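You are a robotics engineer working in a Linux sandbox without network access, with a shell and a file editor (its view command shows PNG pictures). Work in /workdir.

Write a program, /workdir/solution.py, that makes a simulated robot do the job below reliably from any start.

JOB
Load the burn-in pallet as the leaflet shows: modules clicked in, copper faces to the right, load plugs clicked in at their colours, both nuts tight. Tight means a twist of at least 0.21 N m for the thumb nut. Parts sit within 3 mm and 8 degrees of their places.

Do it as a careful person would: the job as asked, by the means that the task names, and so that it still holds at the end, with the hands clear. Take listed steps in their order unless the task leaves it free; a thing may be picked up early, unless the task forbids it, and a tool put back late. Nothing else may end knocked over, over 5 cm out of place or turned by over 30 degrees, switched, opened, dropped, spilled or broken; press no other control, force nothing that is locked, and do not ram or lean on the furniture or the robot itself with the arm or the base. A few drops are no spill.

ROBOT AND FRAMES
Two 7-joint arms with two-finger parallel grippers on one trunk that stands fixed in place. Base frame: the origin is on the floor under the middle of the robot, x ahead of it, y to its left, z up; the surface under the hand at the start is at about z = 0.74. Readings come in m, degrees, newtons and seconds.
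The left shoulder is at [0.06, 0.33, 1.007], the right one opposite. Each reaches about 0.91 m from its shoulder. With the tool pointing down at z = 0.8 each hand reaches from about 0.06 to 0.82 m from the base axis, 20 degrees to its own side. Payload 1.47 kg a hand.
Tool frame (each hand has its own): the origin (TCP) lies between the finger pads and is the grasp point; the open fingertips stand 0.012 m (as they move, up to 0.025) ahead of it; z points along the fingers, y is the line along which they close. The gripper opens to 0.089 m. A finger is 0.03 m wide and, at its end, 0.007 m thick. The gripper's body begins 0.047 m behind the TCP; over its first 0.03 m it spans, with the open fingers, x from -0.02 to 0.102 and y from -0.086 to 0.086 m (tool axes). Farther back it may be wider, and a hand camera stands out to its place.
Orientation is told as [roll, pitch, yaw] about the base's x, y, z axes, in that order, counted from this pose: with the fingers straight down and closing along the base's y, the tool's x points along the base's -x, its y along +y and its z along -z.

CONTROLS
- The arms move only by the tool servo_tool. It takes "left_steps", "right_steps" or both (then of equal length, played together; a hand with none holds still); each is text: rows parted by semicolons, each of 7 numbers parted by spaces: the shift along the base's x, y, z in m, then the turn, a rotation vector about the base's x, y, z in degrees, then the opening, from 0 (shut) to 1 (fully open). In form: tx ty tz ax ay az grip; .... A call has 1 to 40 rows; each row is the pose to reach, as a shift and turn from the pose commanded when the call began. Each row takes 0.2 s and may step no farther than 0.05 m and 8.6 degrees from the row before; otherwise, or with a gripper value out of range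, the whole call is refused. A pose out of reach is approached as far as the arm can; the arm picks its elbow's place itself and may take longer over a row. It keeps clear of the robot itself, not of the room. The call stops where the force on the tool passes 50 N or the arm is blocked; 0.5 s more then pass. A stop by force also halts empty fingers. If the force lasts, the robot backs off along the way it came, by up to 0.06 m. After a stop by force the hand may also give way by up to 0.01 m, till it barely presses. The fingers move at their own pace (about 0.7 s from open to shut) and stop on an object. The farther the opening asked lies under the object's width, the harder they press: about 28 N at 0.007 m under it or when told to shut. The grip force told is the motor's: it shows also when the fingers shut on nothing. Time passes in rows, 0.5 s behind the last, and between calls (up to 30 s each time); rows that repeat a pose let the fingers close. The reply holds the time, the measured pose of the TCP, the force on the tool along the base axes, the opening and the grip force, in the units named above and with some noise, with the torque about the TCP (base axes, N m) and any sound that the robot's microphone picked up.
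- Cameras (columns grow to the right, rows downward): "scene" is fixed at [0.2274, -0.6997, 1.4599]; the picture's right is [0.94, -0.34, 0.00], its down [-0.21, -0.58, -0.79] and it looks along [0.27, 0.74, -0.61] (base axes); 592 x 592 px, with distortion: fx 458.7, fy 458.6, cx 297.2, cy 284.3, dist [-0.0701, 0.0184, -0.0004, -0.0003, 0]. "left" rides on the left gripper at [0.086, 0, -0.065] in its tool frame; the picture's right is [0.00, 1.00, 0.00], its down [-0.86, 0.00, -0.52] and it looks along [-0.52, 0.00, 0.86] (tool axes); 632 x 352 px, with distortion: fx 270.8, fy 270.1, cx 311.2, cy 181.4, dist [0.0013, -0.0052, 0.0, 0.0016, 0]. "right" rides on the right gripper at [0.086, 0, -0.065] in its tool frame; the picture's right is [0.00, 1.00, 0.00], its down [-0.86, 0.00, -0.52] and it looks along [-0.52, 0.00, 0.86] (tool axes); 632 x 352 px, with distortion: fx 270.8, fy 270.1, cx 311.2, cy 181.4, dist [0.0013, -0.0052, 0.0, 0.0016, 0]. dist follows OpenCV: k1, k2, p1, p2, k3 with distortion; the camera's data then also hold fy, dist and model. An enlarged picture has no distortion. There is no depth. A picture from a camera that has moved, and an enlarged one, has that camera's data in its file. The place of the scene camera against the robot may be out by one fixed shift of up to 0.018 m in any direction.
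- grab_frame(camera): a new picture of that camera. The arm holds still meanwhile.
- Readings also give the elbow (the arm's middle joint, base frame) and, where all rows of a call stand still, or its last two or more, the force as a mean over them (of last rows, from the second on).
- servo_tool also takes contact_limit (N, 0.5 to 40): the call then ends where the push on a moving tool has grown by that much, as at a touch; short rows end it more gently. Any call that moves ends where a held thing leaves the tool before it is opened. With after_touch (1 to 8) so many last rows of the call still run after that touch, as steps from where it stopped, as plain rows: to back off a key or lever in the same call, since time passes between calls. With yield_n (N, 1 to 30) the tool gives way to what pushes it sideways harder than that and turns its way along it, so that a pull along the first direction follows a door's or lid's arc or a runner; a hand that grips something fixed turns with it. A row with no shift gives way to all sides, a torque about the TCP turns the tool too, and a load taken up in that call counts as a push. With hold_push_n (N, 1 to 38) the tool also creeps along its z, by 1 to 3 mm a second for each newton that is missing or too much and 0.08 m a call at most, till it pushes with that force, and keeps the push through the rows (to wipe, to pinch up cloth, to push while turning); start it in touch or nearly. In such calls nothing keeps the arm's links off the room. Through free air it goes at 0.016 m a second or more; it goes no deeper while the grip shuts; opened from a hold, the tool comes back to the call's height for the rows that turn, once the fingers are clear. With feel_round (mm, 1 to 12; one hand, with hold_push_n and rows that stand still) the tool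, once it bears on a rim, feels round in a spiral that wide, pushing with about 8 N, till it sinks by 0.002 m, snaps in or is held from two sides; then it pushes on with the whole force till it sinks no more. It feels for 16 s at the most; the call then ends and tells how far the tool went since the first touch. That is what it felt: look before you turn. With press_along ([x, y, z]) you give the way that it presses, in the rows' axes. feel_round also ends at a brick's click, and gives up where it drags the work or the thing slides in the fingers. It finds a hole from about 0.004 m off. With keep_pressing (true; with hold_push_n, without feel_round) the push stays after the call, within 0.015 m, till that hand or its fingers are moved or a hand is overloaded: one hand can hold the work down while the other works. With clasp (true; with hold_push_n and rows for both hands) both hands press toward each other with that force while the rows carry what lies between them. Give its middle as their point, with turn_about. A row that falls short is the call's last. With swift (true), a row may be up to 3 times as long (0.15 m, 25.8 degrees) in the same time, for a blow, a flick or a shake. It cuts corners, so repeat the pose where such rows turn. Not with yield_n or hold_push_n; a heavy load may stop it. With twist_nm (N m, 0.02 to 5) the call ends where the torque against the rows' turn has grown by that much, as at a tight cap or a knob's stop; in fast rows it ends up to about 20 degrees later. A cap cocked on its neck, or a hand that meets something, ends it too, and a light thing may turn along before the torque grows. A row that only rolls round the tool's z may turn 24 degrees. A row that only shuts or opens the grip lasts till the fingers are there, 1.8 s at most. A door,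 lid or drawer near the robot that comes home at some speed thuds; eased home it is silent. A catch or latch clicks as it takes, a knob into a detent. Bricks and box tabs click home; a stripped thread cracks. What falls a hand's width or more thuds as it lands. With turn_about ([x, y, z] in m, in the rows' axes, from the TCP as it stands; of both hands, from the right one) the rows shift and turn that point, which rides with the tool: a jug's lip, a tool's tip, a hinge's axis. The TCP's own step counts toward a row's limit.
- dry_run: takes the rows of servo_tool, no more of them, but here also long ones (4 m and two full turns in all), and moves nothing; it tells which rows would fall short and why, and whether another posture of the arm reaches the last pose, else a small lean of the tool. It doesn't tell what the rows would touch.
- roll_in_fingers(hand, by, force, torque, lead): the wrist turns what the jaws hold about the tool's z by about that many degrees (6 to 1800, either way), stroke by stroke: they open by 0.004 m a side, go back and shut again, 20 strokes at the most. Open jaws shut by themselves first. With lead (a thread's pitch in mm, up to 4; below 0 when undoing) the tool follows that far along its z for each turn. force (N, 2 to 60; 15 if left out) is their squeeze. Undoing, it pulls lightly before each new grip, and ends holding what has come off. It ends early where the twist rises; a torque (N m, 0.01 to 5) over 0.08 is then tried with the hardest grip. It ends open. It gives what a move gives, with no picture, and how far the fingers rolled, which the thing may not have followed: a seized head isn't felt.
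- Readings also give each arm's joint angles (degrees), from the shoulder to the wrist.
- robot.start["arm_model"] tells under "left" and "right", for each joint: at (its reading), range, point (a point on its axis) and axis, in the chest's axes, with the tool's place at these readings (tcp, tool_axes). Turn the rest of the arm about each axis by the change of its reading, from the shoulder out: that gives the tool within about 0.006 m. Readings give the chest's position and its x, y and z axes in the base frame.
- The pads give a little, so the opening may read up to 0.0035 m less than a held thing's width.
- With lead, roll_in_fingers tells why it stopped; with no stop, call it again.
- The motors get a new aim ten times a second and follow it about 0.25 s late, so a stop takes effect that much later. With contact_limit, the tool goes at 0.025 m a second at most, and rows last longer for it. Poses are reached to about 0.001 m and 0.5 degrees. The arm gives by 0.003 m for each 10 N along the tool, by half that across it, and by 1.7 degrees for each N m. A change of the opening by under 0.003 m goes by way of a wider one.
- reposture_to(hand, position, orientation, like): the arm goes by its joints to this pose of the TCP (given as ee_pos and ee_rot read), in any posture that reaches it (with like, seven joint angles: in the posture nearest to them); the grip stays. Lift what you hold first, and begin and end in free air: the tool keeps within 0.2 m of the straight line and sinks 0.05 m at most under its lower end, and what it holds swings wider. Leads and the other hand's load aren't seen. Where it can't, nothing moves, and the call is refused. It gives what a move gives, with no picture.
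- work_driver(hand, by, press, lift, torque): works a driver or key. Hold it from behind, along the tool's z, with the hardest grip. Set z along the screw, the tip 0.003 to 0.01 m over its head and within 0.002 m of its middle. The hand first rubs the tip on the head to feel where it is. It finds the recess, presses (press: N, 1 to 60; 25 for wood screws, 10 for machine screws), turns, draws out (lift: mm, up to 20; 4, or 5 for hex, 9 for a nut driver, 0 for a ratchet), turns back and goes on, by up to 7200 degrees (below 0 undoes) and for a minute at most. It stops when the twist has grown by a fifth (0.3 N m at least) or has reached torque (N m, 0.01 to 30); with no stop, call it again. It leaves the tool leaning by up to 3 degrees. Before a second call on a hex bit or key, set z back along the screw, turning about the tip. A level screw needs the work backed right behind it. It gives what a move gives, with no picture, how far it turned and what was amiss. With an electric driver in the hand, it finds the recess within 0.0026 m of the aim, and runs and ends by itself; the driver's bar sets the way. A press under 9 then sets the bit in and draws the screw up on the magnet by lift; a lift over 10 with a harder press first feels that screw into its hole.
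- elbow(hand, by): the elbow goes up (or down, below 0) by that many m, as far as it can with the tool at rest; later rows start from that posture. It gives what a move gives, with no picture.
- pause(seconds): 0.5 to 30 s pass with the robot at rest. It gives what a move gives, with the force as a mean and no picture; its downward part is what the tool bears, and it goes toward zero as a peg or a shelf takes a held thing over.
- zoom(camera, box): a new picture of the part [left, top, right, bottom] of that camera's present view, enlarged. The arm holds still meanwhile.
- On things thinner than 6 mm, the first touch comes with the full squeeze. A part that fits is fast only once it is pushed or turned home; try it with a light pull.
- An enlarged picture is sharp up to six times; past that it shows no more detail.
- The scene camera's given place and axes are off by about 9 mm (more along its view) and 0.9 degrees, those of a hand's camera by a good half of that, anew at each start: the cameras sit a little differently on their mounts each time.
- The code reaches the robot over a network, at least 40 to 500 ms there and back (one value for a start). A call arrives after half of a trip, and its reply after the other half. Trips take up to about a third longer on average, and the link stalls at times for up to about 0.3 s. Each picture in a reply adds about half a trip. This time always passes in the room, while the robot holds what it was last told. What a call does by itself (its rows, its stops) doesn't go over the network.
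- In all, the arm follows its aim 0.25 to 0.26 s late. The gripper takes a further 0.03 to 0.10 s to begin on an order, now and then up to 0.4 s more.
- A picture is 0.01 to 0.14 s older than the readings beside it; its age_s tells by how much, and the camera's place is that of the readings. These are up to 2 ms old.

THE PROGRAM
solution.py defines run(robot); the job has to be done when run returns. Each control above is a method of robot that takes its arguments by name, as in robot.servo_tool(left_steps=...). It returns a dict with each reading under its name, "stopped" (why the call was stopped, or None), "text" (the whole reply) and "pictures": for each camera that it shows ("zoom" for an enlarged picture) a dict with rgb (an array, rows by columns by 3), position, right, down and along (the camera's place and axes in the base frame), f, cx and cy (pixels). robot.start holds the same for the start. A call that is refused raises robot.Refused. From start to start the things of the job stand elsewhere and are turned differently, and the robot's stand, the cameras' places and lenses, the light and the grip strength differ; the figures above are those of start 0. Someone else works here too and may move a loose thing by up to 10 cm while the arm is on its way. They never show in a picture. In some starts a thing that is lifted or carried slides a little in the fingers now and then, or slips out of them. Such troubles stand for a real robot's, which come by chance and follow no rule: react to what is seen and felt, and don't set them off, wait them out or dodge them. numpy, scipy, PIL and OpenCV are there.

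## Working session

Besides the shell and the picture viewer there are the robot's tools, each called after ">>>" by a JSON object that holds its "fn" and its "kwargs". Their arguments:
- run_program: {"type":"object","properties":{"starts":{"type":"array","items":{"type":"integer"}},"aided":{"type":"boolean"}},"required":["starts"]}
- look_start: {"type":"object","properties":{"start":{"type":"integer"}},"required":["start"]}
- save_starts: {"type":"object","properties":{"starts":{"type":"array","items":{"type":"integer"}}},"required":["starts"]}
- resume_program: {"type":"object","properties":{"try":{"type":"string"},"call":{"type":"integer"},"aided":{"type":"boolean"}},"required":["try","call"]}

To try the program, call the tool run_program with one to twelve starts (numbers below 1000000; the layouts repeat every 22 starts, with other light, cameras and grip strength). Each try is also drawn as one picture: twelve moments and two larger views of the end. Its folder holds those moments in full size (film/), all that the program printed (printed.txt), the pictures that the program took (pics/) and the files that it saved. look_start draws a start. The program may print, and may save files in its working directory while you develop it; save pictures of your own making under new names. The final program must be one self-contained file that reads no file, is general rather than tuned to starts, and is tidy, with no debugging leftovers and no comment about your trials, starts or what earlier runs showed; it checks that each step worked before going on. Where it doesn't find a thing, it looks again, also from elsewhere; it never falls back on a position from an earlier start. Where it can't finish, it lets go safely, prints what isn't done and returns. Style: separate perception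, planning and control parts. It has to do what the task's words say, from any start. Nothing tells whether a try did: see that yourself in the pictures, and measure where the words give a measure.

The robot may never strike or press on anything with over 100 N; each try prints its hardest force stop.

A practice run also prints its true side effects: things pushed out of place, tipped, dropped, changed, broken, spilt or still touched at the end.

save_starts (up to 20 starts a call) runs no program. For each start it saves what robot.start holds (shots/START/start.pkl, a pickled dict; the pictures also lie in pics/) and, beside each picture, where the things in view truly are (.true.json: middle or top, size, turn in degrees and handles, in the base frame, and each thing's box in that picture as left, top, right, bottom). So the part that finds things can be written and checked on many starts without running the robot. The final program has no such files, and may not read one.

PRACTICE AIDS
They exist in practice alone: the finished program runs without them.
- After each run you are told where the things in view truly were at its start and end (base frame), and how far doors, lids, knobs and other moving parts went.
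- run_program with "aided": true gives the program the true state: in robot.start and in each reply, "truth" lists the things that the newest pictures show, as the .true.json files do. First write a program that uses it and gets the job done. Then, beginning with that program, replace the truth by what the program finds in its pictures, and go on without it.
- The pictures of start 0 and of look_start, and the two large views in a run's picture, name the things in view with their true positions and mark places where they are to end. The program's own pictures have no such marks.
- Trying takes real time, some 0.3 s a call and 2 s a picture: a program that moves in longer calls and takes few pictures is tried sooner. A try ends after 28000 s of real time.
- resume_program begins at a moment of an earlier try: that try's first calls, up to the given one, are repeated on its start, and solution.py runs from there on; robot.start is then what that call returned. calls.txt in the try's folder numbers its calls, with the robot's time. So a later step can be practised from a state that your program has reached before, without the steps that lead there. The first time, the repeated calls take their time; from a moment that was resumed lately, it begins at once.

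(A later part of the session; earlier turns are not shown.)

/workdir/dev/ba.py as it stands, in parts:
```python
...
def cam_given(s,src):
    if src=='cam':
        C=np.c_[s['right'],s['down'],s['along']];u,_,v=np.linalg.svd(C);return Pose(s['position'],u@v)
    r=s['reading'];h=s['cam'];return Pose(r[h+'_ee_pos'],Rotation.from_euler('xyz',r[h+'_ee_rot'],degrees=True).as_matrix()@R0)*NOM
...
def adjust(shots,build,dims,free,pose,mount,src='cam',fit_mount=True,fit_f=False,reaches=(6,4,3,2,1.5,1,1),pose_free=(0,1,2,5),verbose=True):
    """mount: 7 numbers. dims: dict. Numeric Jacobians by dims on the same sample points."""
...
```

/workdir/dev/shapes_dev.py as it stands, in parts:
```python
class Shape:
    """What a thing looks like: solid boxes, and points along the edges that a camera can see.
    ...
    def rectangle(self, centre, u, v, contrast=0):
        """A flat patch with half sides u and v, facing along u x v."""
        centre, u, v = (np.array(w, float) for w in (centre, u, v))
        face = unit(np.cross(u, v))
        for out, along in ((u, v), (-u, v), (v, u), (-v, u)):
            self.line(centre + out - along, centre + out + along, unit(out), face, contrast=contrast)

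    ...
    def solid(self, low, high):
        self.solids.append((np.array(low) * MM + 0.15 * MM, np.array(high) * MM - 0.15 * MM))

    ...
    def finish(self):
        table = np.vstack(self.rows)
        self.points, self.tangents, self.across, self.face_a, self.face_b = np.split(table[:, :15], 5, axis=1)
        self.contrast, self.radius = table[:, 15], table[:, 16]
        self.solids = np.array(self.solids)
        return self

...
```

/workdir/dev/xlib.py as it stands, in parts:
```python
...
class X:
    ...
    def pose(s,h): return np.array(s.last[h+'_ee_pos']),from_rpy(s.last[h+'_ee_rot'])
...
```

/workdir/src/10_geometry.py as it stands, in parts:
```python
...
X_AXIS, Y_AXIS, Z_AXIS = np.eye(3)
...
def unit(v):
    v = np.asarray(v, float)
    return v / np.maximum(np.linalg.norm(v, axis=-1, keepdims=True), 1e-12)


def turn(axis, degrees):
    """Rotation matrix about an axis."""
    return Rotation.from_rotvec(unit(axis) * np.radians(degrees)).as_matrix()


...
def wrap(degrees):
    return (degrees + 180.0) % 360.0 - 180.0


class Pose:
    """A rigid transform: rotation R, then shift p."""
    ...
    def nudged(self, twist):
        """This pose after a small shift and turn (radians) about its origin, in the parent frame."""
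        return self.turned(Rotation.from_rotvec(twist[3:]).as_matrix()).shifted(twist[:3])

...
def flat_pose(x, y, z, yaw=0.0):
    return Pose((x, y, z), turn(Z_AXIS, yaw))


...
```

```bash
cd /workdir; cat > dev/fit_leaf.py <<'EOF'
import sys; sys.path.insert(0,'/workdir/dev')
from ba import *; from sheet import sheet
S=pickle.load(open('runs/005_start22/shots.pkl','rb'));M=pickle.load(open('dev/m22.pkl','rb'))
def ray(s,uv):
    C=cam_given(s,'cam')*Pose().nudged(M[s['cam']][:6]);return C.p,C.R@[(uv[0]-s['cx'])/s['f'],(uv[1]-s['cy'])/s['f'],1]
def at(s,uv,k,val):
    c,v=ray(s,uv);return c+v*(val-c[k])/v[k]
bl=at(S[54],(203,207),2,.742);br=at(S[54],(441,207),2,.742);tl=at(S[54],(145,5),1,bl[1]);tr=at(S[54],(516,8),1,br[1]);print(bl,br,tl,tr)
def leaf(d):
    g=type('D',(),d);s=Shape(6.017);u=np.array([g.dx,0,g.dz-g.z0])/2
    s.rectangle(np.array([0,0,g.z0])+u,u,(0,g.w,0),contrast=-1);s.solid((500,0,0),(501,1,1));return s.finish()
m=(bl+br)/2;t=(tl+tr)/2
adjust([S[54],S[55],S[49],S[51]],leaf,dict(dx=(t-m)[0]*1e3,dz=(t[2]-.74)*1e3,z0=2,w=(bl-br)[1]*500),['dx','dz','w','z0'],flat_pose(m[0],m[1],.7395,0),M['left'],fit_mount=False,reaches=(8,6,4,4,3,2,2),pose_free=(0,1,5))
EOF
python3 dev/fit_leaf.py
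cat > src/00_header.py <<'EOF'
"""Load the burn-in pallet as its leaflet shows.

The hand cameras survey the bench and are calibrated on the pallet. Every part is then found by
its edges, carried with a grasp that is checked for reach and clearance, measured again in the
fingers, and put in its place: modules, heat sinks, load plugs, sleeves, locking bar, thumb nuts.

The file has five parts: geometry, models, perception, planning, control.
"""
import itertools
from dataclasses import dataclass, field
from functools import cached_property, lru_cache

import cv2
import numpy as np
from scipy import ndimage
from scipy.optimize import linear_sum_assignment
from scipy.spatial.transform import Rotation
EOF
cat > src/40_kinematics.py <<'EOF'
# =============================================================================
# Planning: what the arms can reach
# =============================================================================

TOOL_DOWN = np.diag([-1.0, 1.0, -1.0])
SHOULDER = {"left": np.array([0.06, 0.33, 1.007]), "right": np.array([0.06, -0.33, 1.007])}
JOINT_SIGN = {"left": np.array([-1, 1, -1, 1, -1, 1, -1]), "right": np.ones(7)}
UPPER_ARM = np.array([0.0525, 0.0, 0.293])
FOREARM = np.array([-0.0775, 0.0, 0.3425])
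WRIST_TO_TCP = np.array([-0.076, 0.0, 0.2468])
LONGEST_REACH = 0.641
JOINT_LOW = np.array([-165, -100, -165, 30, -120, -80, -160])
JOINT_HIGH = np.array([165, 105, 165, 172, 120, 160, 160])
LAST_JOINT_TRIALS = np.arange(-160.0, 161.0, 8.0)


def tool_rotation(yaw, tilt=0.0):
    """Fingers down, turned by yaw, then leaned by tilt so that the camera side rises."""
    return turn(Z_AXIS, yaw) @ turn(Y_AXIS, tilt) @ TOOL_DOWN


def _stacked_turn(axis, radians):
    i, j = ((1, 2), (2, 0), (0, 1))[axis]
    matrix = np.zeros(np.shape(radians) + (3, 3))
    matrix[..., axis, axis] = 1.0
    matrix[..., i, i] = matrix[..., j, j] = np.cos(radians)
    matrix[..., j, i] = np.sin(radians)
    matrix[..., i, j] = -np.sin(radians)
    return matrix


def best_postures(hand, poses):
    """For each tool pose the easiest posture and its strain, which is infinite where there is none."""
    R = np.array([pose.R for pose in poses]) @ np.diag([-1.0, -1.0, 1.0])
    p = np.array([pose.p for pose in poses]) - SHOULDER[hand]
    q7 = np.radians(LAST_JOINT_TRIALS)
    R6 = R[:, None] @ _stacked_turn(2, -q7)
    wrist = p[:, None] - R6 @ WRIST_TO_TCP
    reach = np.linalg.norm(wrist, axis=2)
    a, b = np.linalg.norm(UPPER_ARM), np.linalg.norm(FOREARM)
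    straight = np.arctan2(UPPER_ARM[0], UPPER_ARM[2]) - np.arctan2(FOREARM[0], FOREARM[2])
    q4 = straight + np.arccos(np.clip((reach ** 2 - a * a - b * b) / (2 * a * b), -1, 1))
    in_forearm = _stacked_turn(1, -q4) @ UPPER_ARM + FOREARM
    in_wrist = np.einsum("nkij,nki->nkj", R6, wrist)
    sine = -in_wrist[..., 1] / in_forearm[..., 0]
    q5 = np.arcsin(np.clip(sine, -1, 1))
    q6 = np.arctan2(in_forearm[..., 0] * np.cos(q5), in_forearm[..., 2])
    q6 -= np.arctan2(in_wrist[..., 0], in_wrist[..., 2])
    R3 = R6 @ _stacked_turn(1, -q6) @ _stacked_turn(2, -q5) @ _stacked_turn(1, -q4)
    q1, q3 = np.arctan2(R3[..., 1, 2], R3[..., 0, 2]), np.arctan2(R3[..., 2, 1], -R3[..., 2, 0])
    q2 = np.arccos(np.clip(R3[..., 2, 2], -1, 1))
    flip = np.abs(q3) > np.pi / 2
    q = np.stack([q1 + np.pi * flip, np.where(flip, -q2, q2), q3 + np.pi * flip, q4, q5, q6, q7 + 0 * q1], axis=2)
    q = wrap(np.degrees(q))
    elbow_height = (R3 @ UPPER_ARM)[..., 2]
    elbow_up = unit(R3 @ UPPER_ARM - wrist * (np.einsum("nki,nki->nk", R3 @ UPPER_ARM, wrist) / reach ** 2)[..., None])
    valid = (reach < LONGEST_REACH) & (np.abs(sine) < 0.98) & ((q > JOINT_LOW) & (q < JOINT_HIGH)).all(axis=2)
    valid &= (elbow_height > -0.06) & (wrist[..., 2] > -0.16)
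    strain = (1 - elbow_up[..., 2]) + 0.5 * (q[..., 4] / 90) ** 2 + 0.3 * (q[..., 6] / 160) ** 4
    strain += (np.maximum(reach - 0.60, 0) / 0.04) ** 2 + (np.maximum(q[..., 3] - 150, 0) / 20) ** 2
    strain = np.where(valid, strain, np.inf)
    best, rows = strain.argmin(axis=1), np.arange(len(poses))
    return q[rows, best] * JOINT_SIGN[hand], strain[rows, best]


def split_rotation(R):
    """A tool rotation as a lean from straight down (a rotation vector, radians) and a spin in degrees."""
    axis = np.cross(-Z_AXIS, R[:, 2])
    lean = unit(axis) * np.arctan2(np.linalg.norm(axis), -R[2, 2])
    return lean, Pose(R=Rotation.from_rotvec(-lean).as_matrix() @ R @ TOOL_DOWN).yaw


def bearing(hand, point):
    """The direction from a shoulder to a point, in degrees."""
    x, y, _ = point - SHOULDER[hand]
    return np.degrees(np.arctan2(y, x))


def wrist_bearing(hand, pose):
    return bearing(hand, pose.p - WRIST_TO_TCP[2] * pose.R[:, 2])


def wrist_spin(hand, pose, last_joint):
    """The tool's spin, unwrapped so that it agrees with an angle of the arm's last joint."""
    expected = wrist_bearing(hand, pose) + 180.0 - last_joint * JOINT_SIGN[hand][6]
    return expected + wrap(split_rotation(pose.R)[1] - expected)


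def swing_path(hand, start, last_joint, goal, steps=24):
    """Poses along a straight line, spun the way round that keeps the last joint inside its range."""
    goal_joints, strain = best_postures(hand, [goal])
    spin_from = wrist_spin(hand, start, last_joint)
    spin_to = wrist_spin(hand, goal, goal_joints[0, 6] if np.isfinite(strain[0]) else 0.0)
    lean_from, lean_to = split_rotation(start.R)[0], split_rotation(goal.R)[0]
    path = []
    for s in np.linspace(0, 1, steps + 1)[1:]:
        lean = Rotation.from_rotvec(lean_from + s * (lean_to - lean_from)).as_matrix()
        path.append(Pose(start.p + s * (goal.p - start.p), lean @ tool_rotation(spin_from + s * (spin_to - spin_from))))
    return path
EOF
cat > /tmp/t.py <<'EOF'
import time
for f in ('00_header','10_geometry','40_kinematics'): exec(open(f'/workdir/src/{f}.py').read())
np.set_printoptions(precision=2,suppress=True,linewidth=200)
P=[Pose([.3999,-.3999,1.0498],tool_rotation(180,20.3)),Pose([.563,-.3519,.8453],tool_rotation(90,-15)),Pose([.77,-.33,.77],tool_rotation(180,0)),Pose([.3,-.33,.77],tool_rotation(180,0)),Pose([.55,0,.79],tool_rotation(180,62)),Pose([.55,0,.79],tool_rotation(0,-40)),Pose([.55,-.3,.77],tool_rotation(0,28)),Pose([.55,-.3,.77],tool_rotation(180,-28))]
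print(*best_postures('right',P),sep='\n')
t=time.time();best_postures('right',P*100);print(time.time()-t)
EOF
python3 /tmp/t.py
```

```text
[0.7939 0.3445 0.742 ] [ 0.7966 -0.0829  0.742 ] [0.9523 0.3445 0.9982] [ 0.9529 -0.0829  1.0004]
pose [0.795  0.1301 0.7395] [0.     0.     0.3982] mount mm [-1.7798  2.0728  4.8315] deg [ 0.0415  0.646  -0.3791] f 0.0
{'dx': 151.51, 'dz': 263.56, 'w': 211.14, 'z0': 3.67}
[0.15, 0.29, 0.19, 0.26]
[[ -13.2   -42.47   -0.97  145.64    4.97   57.18  -16.  ]
 [ -18.7    17.17   11.51  117.18   15.29   49.03   72.  ]
 [   0.     65.64   -0.     47.47    0.     66.88    0.  ]
 [  54.06  -36.33  -71.19  170.45  -60.13   40.3    40.  ]
 [  26.78   58.78   33.6   110.54   54.17  -74.07  -32.  ]
 [  85.83   42.4   -50.5   125.79  -15.96   -3.64 -112.  ]
 [ -37.14   58.42   56.02   88.3   -38.36   86.99 -152.  ]
 [   7.05   41.21   -5.27   90.55    4.64   76.45    0.  ]]
[0.39 0.05 0.73 1.44 0.37 0.24 0.63 0.  ]
0.07414507865905762
```

```bash
cd /workdir; ls; ls src dev runs; wc -l src/* dev/*.py; cat src/00_header.py src/10_geometry.py
```

```text
dev
pics
runs
shots
solution.py
src
start0
dev:
__pycache__
ba.py
cal22.py
fit_leaf.py
fit_pallet.py
fit_parts.py
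kintest.py
m22.pkl
o1.py
o2.py
shapes_dev.py
sheet.py
xlib.py

runs:
002_start0
003_start0
004_start0
004_start3
005_start22

src:
00_header.py
10_geometry.py
20_shapes.py
40_kinematics.py
   17 src/00_header.py
   79 src/10_geometry.py
   83 src/20_shapes.py
   99 src/40_kinematics.py
   68 dev/ba.py
   21 dev/cal22.py
   13 dev/fit_leaf.py
   42 dev/fit_pallet.py
   64 dev/fit_parts.py
   22 dev/kintest.py
   21 dev/o1.py
   14 dev/o2.py
   84 dev/shapes_dev.py
   13 dev/sheet.py
   77 dev/xlib.py
  717 total
"""Load the burn-in pallet as its leaflet shows.

The hand cameras survey the bench and are calibrated on the pallet. Every part is then found by
its edges, carried with a grasp that is checked for reach and clearance, measured again in the
fingers, and put in its place: modules, heat sinks, load plugs, sleeves, locking bar, thumb nuts.

The file has five parts: geometry, models, perception, planning, control.
"""
import itertools
from dataclasses import dataclass, field
from functools import cached_property, lru_cache

import cv2
import numpy as np
from scipy import ndimage
from scipy.optimize import linear_sum_assignment
from scipy.spatial.transform import Rotation
# =============================================================================
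# Geometry
# =============================================================================

X_AXIS, Y_AXIS, Z_AXIS = np.eye(3)
MM = 1e-3


def unit(v):
    v = np.asarray(v, float)
    return v / np.maximum(np.linalg.norm(v, axis=-1, keepdims=True), 1e-12)


def turn(axis, degrees):
    """Rotation matrix about an axis."""
    return Rotation.from_rotvec(unit(axis) * np.radians(degrees)).as_matrix()


def rotation_vector(matrix):
    return Rotation.from_matrix(matrix).as_rotvec(degrees=True)


def wrap(degrees):
    return (degrees + 180.0) % 360.0 - 180.0


class Pose:
    """A rigid transform: rotation R, then shift p."""

    def __init__(self, p=(0.0, 0.0, 0.0), R=None):
        self.p = np.array(p, float)
        self.R = np.eye(3) if R is None else np.array(R, float)

    def __mul__(self, other):
        return Pose(self.R @ other.p + self.p, self.R @ other.R)

    def __call__(self, points):
        return np.asarray(points, float) @ self.R.T + self.p

    def inverse(self):
        return Pose(-self.R.T @ self.p, self.R.T)

    def shifted(self, shift):
        return Pose(self.p + shift, self.R)

    def raised(self, height):
        return self.shifted(height * Z_AXIS)

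    def turned(self, rotation, about=None):
        """This pose after a rotation in the parent frame about a point (its own origin by default)."""
        about = self.p if about is None else about
        return Pose(about + rotation @ (self.p - about), rotation @ self.R)

    def nudged(self, twist):
        """This pose after a small shift and turn (radians) about its origin, in the parent frame."""
        return self.turned(Rotation.from_rotvec(twist[3:]).as_matrix()).shifted(twist[:3])

    def gap(self, other):
        """Distance and angle in degrees to another pose."""
        return np.linalg.norm(self.p - other.p), np.linalg.norm(rotation_vector(other.R @ self.R.T))

    @property
    def yaw(self):
        return np.degrees(np.arctan2(self.R[1, 0], self.R[0, 0]))


def flat_pose(x, y, z, yaw=0.0):
    return Pose((x, y, z), turn(Z_AXIS, yaw))


def hidden_by_boxes(points, eye, boxes):
    """Which points are hidden from the eye by axis-aligned boxes (an array of low and high corners)."""
    enter, leave = np.zeros((len(boxes), len(points))), np.ones((len(boxes), len(points)))
    for k in range(3 if len(boxes) else 0):
        ray = eye[k] - points[:, k]
        slope = 1.0 / np.where(np.abs(ray) < 1e-9, 1e-9, ray)
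        a, b = (boxes[:, 0, k, None] - points[:, k]) * slope, (boxes[:, 1, k, None] - points[:, k]) * slope
        enter, leave = np.maximum(enter, np.minimum(a, b)), np.minimum(leave, np.maximum(a, b))
    return (enter < leave).any(axis=0)
```

```bash
cd /workdir; cat src/20_shapes.py src/40_kinematics.py; cat dev/xlib.py
```

```text
class Shape:
    """What a thing looks like: solid boxes, and points along the edges that a camera can see.

    Sizes are given in mm and kept in m. Each edge point has a tangent, a direction across the
    edge, the normals of the two faces that meet there, a rounding radius, and a contrast: +1 if
    it gets brighter across the edge, -1 if darker, 0 if that depends on the light.
    """

    def __init__(self, spacing=2.0):
        self.spacing = spacing
        self.rows = []
        self.solids = []

    def _add(self, points, tangents, across, face_a, face_b, contrast, radius):
        n = len(points)
        columns = [np.asarray(points) * MM] + [np.broadcast_to(v, (n, 3)) for v in (tangents, across, face_a, face_b)]
        self.rows.append(np.hstack(columns + [np.full((n, 1), contrast), np.full((n, 1), radius * MM)]))

    def line(self, a, b, across, face_a, face_b=None, contrast=0, radius=0.0):
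        a, b = np.array(a, float), np.array(b, float)
        n = max(1, int(round(np.linalg.norm(b - a) / self.spacing)))
        points = a + np.outer((np.arange(n) + 0.5) / n, b - a)
        self._add(points, unit(b - a), across, face_a, face_a if face_b is None else face_b, contrast, radius)

    def rectangle(self, centre, u, v, contrast=0):
        """A flat patch with half sides u and v, facing along u x v."""
        centre, u, v = (np.array(w, float) for w in (centre, u, v))
        face = unit(np.cross(u, v))
        for out, along in ((u, v), (-u, v), (v, u), (-v, u)):
            self.line(centre + out - along, centre + out + along, unit(out), face, contrast=contrast)

    def circle(self, centre, radius, face=Z_AXIS, contrast=0, rim=False):
        """A flat disc or hole, or with rim the edge of a cylinder's end."""
        n = max(12, int(2 * np.pi * radius / self.spacing))
        u = unit(np.cross(face, (0.3, 0.5, 0.8)))
        angles = 2 * np.pi * np.arange(n) / n
        out = np.outer(np.cos(angles), u) + np.outer(np.sin(angles), np.cross(face, u))
        self._add(np.array(centre) + radius * out, np.cross(face, out), out, face, out if rim else face, contrast, 0.0)

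    def rod(self, a, b, radius, contrast=0):
        """The two outlines of a cylinder's side."""
        for side in (1, -1):
            self.line(a, b, np.zeros(3), np.zeros(3), contrast=contrast, radius=side * radius)

    def solid(self, low, high):
        self.solids.append((np.array(low) * MM + 0.15 * MM, np.array(high) * MM - 0.15 * MM))

    def box(self, low, high, radius=0.0, contrast=0, bottom=True):
        """A solid box with its edges; rounded edges show only as outlines."""
        self.solid(np.array(low) + 0.6 * radius, np.array(high) - 0.6 * radius)
        ends = np.array([np.array(low) + radius, np.array(high) - radius], float)
        for k in range(3):
            i, j = (k + 1) % 3, (k + 2) % 3
            for side_i, side_j in itertools.product((0, 1), repeat=2):
                face_i, face_j = np.eye(3)[i] * (2 * side_i - 1), np.eye(3)[j] * (2 * side_j - 1)
                if not bottom and min(face_i[2], face_j[2]) < 0:
                    continue
                a, b = ends.copy()
                a[i] = b[i] = ends[side_i, i]
                a[j] = b[j] = ends[side_j, j]
                self.line(a, b, unit(face_i + face_j), face_i, face_j, contrast, radius)

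    def finish(self):
        table = np.vstack(self.rows)
        self.points, self.tangents, self.across, self.face_a, self.face_b = np.split(table[:, :15], 5, axis=1)
        self.contrast, self.radius = table[:, 15], table[:, 16]
        self.solids = np.array(self.solids)
        return self

    def seen_from(self, eye):
        """The edge points that an eye (in the shape's frame) sees: points, tangents, across, contrast."""
        sight = unit(eye - self.points)
        a, b = (sight * self.face_a).sum(axis=1), (sight * self.face_b).sum(axis=1)
        is_rod = ~self.face_a.any(axis=1)
        outline = unit(np.cross(self.tangents, sight))
        outline *= np.where(is_rod, np.sign(self.radius), np.sign((outline * self.across).sum(axis=1)))[:, None]
        rounded = self.radius != 0
        points = self.points + np.abs(self.radius)[:, None] * outline
        across = np.where(rounded[:, None], outline, self.across)
        keep = np.where(rounded, is_rod | (a * b < 0), np.maximum(a, b) > 0.15)
        keep &= np.abs((sight * self.tangents).sum(axis=1)) < 0.96
        keep[keep] = ~hidden_by_boxes(points[keep], eye, self.solids)
        return points[keep], self.tangents[keep], across[keep], self.contrast[keep]
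# =============================================================================
# Planning: what the arms can reach
# =============================================================================

TOOL_DOWN = np.diag([-1.0, 1.0, -1.0])
SHOULDER = {"left": np.array([0.06, 0.33, 1.007]), "right": np.array([0.06, -0.33, 1.007])}
JOINT_SIGN = {"left": np.array([-1, 1, -1, 1, -1, 1, -1]), "right": np.ones(7)}
UPPER_ARM = np.array([0.0525, 0.0, 0.293])
FOREARM = np.array([-0.0775, 0.0, 0.3425])
WRIST_TO_TCP = np.array([-0.076, 0.0, 0.2468])
LONGEST_REACH = 0.641
JOINT_LOW = np.array([-165, -100, -165, 30, -120, -80, -160])
JOINT_HIGH = np.array([165, 105, 165, 172, 120, 160, 160])
LAST_JOINT_TRIALS = np.arange(-160.0, 161.0, 8.0)


def tool_rotation(yaw, tilt=0.0):
    """Fingers down, turned by yaw, then leaned by tilt so that the camera side rises."""
    return turn(Z_AXIS, yaw) @ turn(Y_AXIS, tilt) @ TOOL_DOWN


def _stacked_turn(axis, radians):
    i, j = ((1, 2), (2, 0), (0, 1))[axis]
    matrix = np.zeros(np.shape(radians) + (3, 3))
    matrix[..., axis, axis] = 1.0
    matrix[..., i, i] = matrix[..., j, j] = np.cos(radians)
    matrix[..., j, i] = np.sin(radians)
    matrix[..., i, j] = -np.sin(radians)
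    return matrix


def best_postures(hand, poses):
    """For each tool pose the easiest posture and its strain, which is infinite where there is none."""
    R = np.array([pose.R for pose in poses]) @ np.diag([-1.0, -1.0, 1.0])
    p = np.array([pose.p for pose in poses]) - SHOULDER[hand]
    q7 = np.radians(LAST_JOINT_TRIALS)
    R6 = R[:, None] @ _stacked_turn(2, -q7)
    wrist = p[:, None] - R6 @ WRIST_TO_TCP
    reach = np.linalg.norm(wrist, axis=2)
    a, b = np.linalg.norm(UPPER_ARM), np.linalg.norm(FOREARM)
    straight = np.arctan2(UPPER_ARM[0], UPPER_ARM[2]) - np.arctan2(FOREARM[0], FOREARM[2])
    q4 = straight + np.arccos(np.clip((reach ** 2 - a * a - b * b) / (2 * a * b), -1, 1))
    in_forearm = _stacked_turn(1, -q4) @ UPPER_ARM + FOREARM
    in_wrist = np.einsum("nkij,nki->nkj", R6, wrist)
    sine = -in_wrist[..., 1] / in_forearm[..., 0]
    q5 = np.arcsin(np.clip(sine, -1, 1))
    q6 = np.arctan2(in_forearm[..., 0] * np.cos(q5), in_forearm[..., 2])
    q6 -= np.arctan2(in_wrist[..., 0], in_wrist[..., 2])
    R3 = R6 @ _stacked_turn(1, -q6) @ _stacked_turn(2, -q5) @ _stacked_turn(1, -q4)
    q1, q3 = np.arctan2(R3[..., 1, 2], R3[..., 0, 2]), np.arctan2(R3[..., 2, 1], -R3[..., 2, 0])
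    q2 = np.arccos(np.clip(R3[..., 2, 2], -1, 1))
    flip = np.abs(q3) > np.pi / 2
    q = np.stack([q1 + np.pi * flip, np.where(flip, -q2, q2), q3 + np.pi * flip, q4, q5, q6, q7 + 0 * q1], axis=2)
    q = wrap(np.degrees(q))
    elbow_height = (R3 @ UPPER_ARM)[..., 2]
    elbow_up = unit(R3 @ UPPER_ARM - wrist * (np.einsum("nki,nki->nk", R3 @ UPPER_ARM, wrist) / reach ** 2)[..., None])
    valid = (reach < LONGEST_REACH) & (np.abs(sine) < 0.98) & ((q > JOINT_LOW) & (q < JOINT_HIGH)).all(axis=2)
    valid &= (elbow_height > -0.06) & (wrist[..., 2] > -0.16)
    strain = (1 - elbow_up[..., 2]) + 0.5 * (q[..., 4] / 90) ** 2 + 0.3 * (q[..., 6] / 160) ** 4
    strain += (np.maximum(reach - 0.60, 0) / 0.04) ** 2 + (np.maximum(q[..., 3] - 150, 0) / 20) ** 2
    strain = np.where(valid, strain, np.inf)
    best, rows = strain.argmin(axis=1), np.arange(len(poses))
    return q[rows, best] * JOINT_SIGN[hand], strain[rows, best]


def split_rotation(R):
    """A tool rotation as a lean from straight down (a rotation vector, radians) and a spin in degrees."""
    axis = np.cross(-Z_AXIS, R[:, 2])
    lean = unit(axis) * np.arctan2(np.linalg.norm(axis), -R[2, 2])
    return lean, Pose(R=Rotation.from_rotvec(-lean).as_matrix() @ R @ TOOL_DOWN).yaw


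def bearing(hand, point):
    """The direction from a shoulder to a point, in degrees."""
    x, y, _ = point - SHOULDER[hand]
    return np.degrees(np.arctan2(y, x))


def wrist_bearing(hand, pose):
    return bearing(hand, pose.p - WRIST_TO_TCP[2] * pose.R[:, 2])


def wrist_spin(hand, pose, last_joint):
    """The tool's spin, unwrapped so that it agrees with an angle of the arm's last joint."""
    expected = wrist_bearing(hand, pose) + 180.0 - last_joint * JOINT_SIGN[hand][6]
    return expected + wrap(split_rotation(pose.R)[1] - expected)


def swing_path(hand, start, last_joint, goal, steps=24):
    """Poses along a straight line, spun the way round that keeps the last joint inside its range."""
    goal_joints, strain = best_postures(hand, [goal])
    spin_from = wrist_spin(hand, start, last_joint)
    spin_to = wrist_spin(hand, goal, goal_joints[0, 6] if np.isfinite(strain[0]) else 0.0)
    lean_from, lean_to = split_rotation(start.R)[0], split_rotation(goal.R)[0]
    path = []
    for s in np.linspace(0, 1, steps + 1)[1:]:
        lean = Rotation.from_rotvec(lean_from + s * (lean_to - lean_from)).as_matrix()
        path.append(Pose(start.p + s * (goal.p - start.p), lean @ tool_rotation(spin_from + s * (spin_to - spin_from))))
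    return path
"""Exploration helpers (development only)."""
import numpy as np, pickle, time
from scipy.spatial.transform import Rotation as Rot
np.set_printoptions(precision=4, suppress=True, linewidth=200)
R0=np.diag([-1.,1,-1])
def Rx(a): return Rot.from_euler('x',a,degrees=True).as_matrix()
def Ry(a): return Rot.from_euler('y',a,degrees=True).as_matrix()
def Rz(a): return Rot.from_euler('z',a,degrees=True).as_matrix()
def ori(yaw,tilt=0,side=0): return Rz(yaw)@Ry(tilt)@Rx(side)@R0
def rpy(R): return Rot.from_matrix(R@R0).as_euler('xyz',degrees=True)
def from_rpy(e): return Rot.from_euler('xyz',e,degrees=True).as_matrix()@R0
SH={'left':np.array([.06,.33,1.007]),'right':np.array([.06,-.33,1.007])}
E=np.array([.0525,0,.293]);F=np.array([-.0775,0,.3425]);T6=np.array([-.076,0,.2468])
LIM=np.array([[-175,175],[-116,118],[-175,175],[-3,181],[-175,175],[-95,178],[-175,175.]])
def ik(hand,p,R):
    out=[]
    for q7 in np.arange(-170,171,2.):
        R6=R@np.diag([-1,-1,1])@Rz(-q7); d=p-R6@T6-SH[hand]
        c=(d@d-E@E-F@F)/(2*np.linalg.norm(E)*np.linalg.norm(F))
        if abs(c)>1: continue
        q4=22.91+np.degrees(np.arccos(c)); W4=Ry(-q4)@E+F; d6=R6.T@d
        s=-d6[1]/W4[0]
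        if abs(s)>1: continue
        q5=np.arcsin(s)
        q6=np.degrees(np.arctan2(W4[0]*np.cos(q5),W4[2])-np.arctan2(d6[0],d6[2])); q6=(q6+180)%360-180
        q5=np.degrees(q5)
        R3=R6@Ry(-q6)@Rz(-q5)@Ry(-q4)
        a,b,c=Rot.from_matrix(R3).as_euler('ZYZ',degrees=True)
        for q in ([a,b,c],[(a+360)%360-180,-b,(c+360)%360-180]):
            q=np.array(q+[q4,q5,q6,q7])
            if hand=='left': q=q*[-1,1,-1,1,-1,1,-1]
            if np.all(q>LIM[:,0]+3) and np.all(q<LIM[:,1]-3): out.append((abs(q5)+.2*abs(q[2]),q))
    return min(out,key=lambda t:t[0])[1] if out else None
CAMP=np.array([.086,0,-.065]); CAMA=np.array([-.5165,0,.8563])
class X:
    def __init__(s,robot):
        s.r=robot; s.last=robot.start; s.grip={'left':1,'right':1}; s.n=0; s.f=open('log.txt','w'); s.shots=[]
    def log(s,*a): print(*a,file=s.f,flush=True)
    def pose(s,h): return np.array(s.last[h+'_ee_pos']),from_rpy(s.last[h+'_ee_rot'])
    def rep(s,h,tag=''):
        r=s.last; s.log(tag,h,'t',r['time_s'],r[h+'_ee_pos'],r[h+'_ee_rot'],'F',r[h+'_force'],r.get(h+'_mean force'),'T',r[h+'_ft_torque'],'w',r[h+'_gripper_width'],r[h+'_grip_force'],'q',r[h+'_joint angles'],'STOP' if r['stopped'] else '',r['stopped'] or '',{k:v for k,v in r.items() if not k.startswith(('left_','right_','chest','left joints','right joints')) and k not in('text','truth','pictures','time_s','stopped','arm_model')})
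    def jump(s,h,p,R):
        q=ik(h,np.array(p),R)
        kw={} if q is None else dict(like=[float(v) for v in q])
        s.last=s.r.reposture_to(hand=h,position=[float(v) for v in p],orientation=[float(v) for v in rpy(R)],**kw); s.log('like',q); s.rep(h,'jump')
    def rows(s,h,rows,tag='',**kw):
        txt=';'.join(' '.join('%.5f'%v for v in r) for r in rows); s.grip[h]=rows[-1][6]
        s.last=s.r.servo_tool(**{h+'_steps':txt},**kw); s.rep(h,tag); return s.last
    def move(s,h,p=None,R=None,grip=None,step=.045,hold=1,tag='move',**kw):
        p0,Ra=s.pose(h); p=p0 if p is None else np.array(p); R=Ra if R is None else R
        return s.rel(h,p-p0,Rot.from_matrix(R@Ra.T).as_rotvec(degrees=True),grip,step,hold,tag,**kw)
    def rel(s,h,d,rv=(0,0,0),grip=None,step=.045,hold=1,tag='rel',**kw):
        d=np.array(d,float);rv=np.array(rv,float)
        n=max(1,int(np.ceil(max(np.linalg.norm(d)/step,np.linalg.norm(rv)/8.2))))
        g=s.grip[h] if grip is None else grip
        return s.rows(h,[[*(d*min(1,i/n)),*(rv*min(1,i/n)),g] for i in range(1,n+1+hold)],tag,**kw)
    def fingers(s,h,w): return s.rows(h,[[0,0,0,0,0,0,max(0,min(1,w/.089))]]*2,'grip')
    def view_pose(s,T,d,R): return np.array(T)-d*(R@CAMA)-R@CAMP,R
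    def look(s,h,T,d,R,jump=False):
        p,R=s.view_pose(T,d,R)
        (s.jump if jump else s.move)(h,p,R)
        s.last=s.r.pause(seconds=.5)
    def shot(s,cam,name,z=1,c=None):
        if z==1: r=s.r.grab_frame(camera=cam); pic=r['pictures'][cam]
        else:
            W,H=(592,592) if cam=='scene' else (632,352)
            c=c if c is not None else (W/2,H/2)
            x=min(max(c[0],W/2/z),W-W/2/z);y=min(max(c[1],H/2/z),H-H/2/z)
            r=s.r.zoom(camera=cam,box=[int(round(v)) for v in (x-W/2/z,y-H/2/z,x+W/2/z,y+H/2/z)]); pic=r['pictures']['zoom']
        pic=dict(pic); pic['cam']=cam; pic['name']=name; pic['reading']={k:v for k,v in s.last.items() if k not in('pictures','text','truth','arm_model')}; pic['truth']=r.get('truth')
        s.shots.append(pic); pickle.dump(s.shots,open('shots.pkl','wb'))
        return pic
    def shot_at(s,cam,name,z,P):
        if cam=='scene': q=s.r.start['pictures'].get('scene') or s.scene; v=np.array(P)-q['position']; c=(q['cx']+q['f']*(v@q['right'])/(v@q['along']),q['cy']+q['f']*(v@q['down'])/(v@q['along']))
        else:
            p,R=s.pose(cam); v=R.T@(np.array(P)-p)-CAMP; dn=np.array([-.8563,0,-.5165]); c=(311.2+270.8*v[1]/(v@CAMA),181.4+270.1*(v@dn)/(v@CAMA))
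        return s.shot(cam,name,z,c)
```

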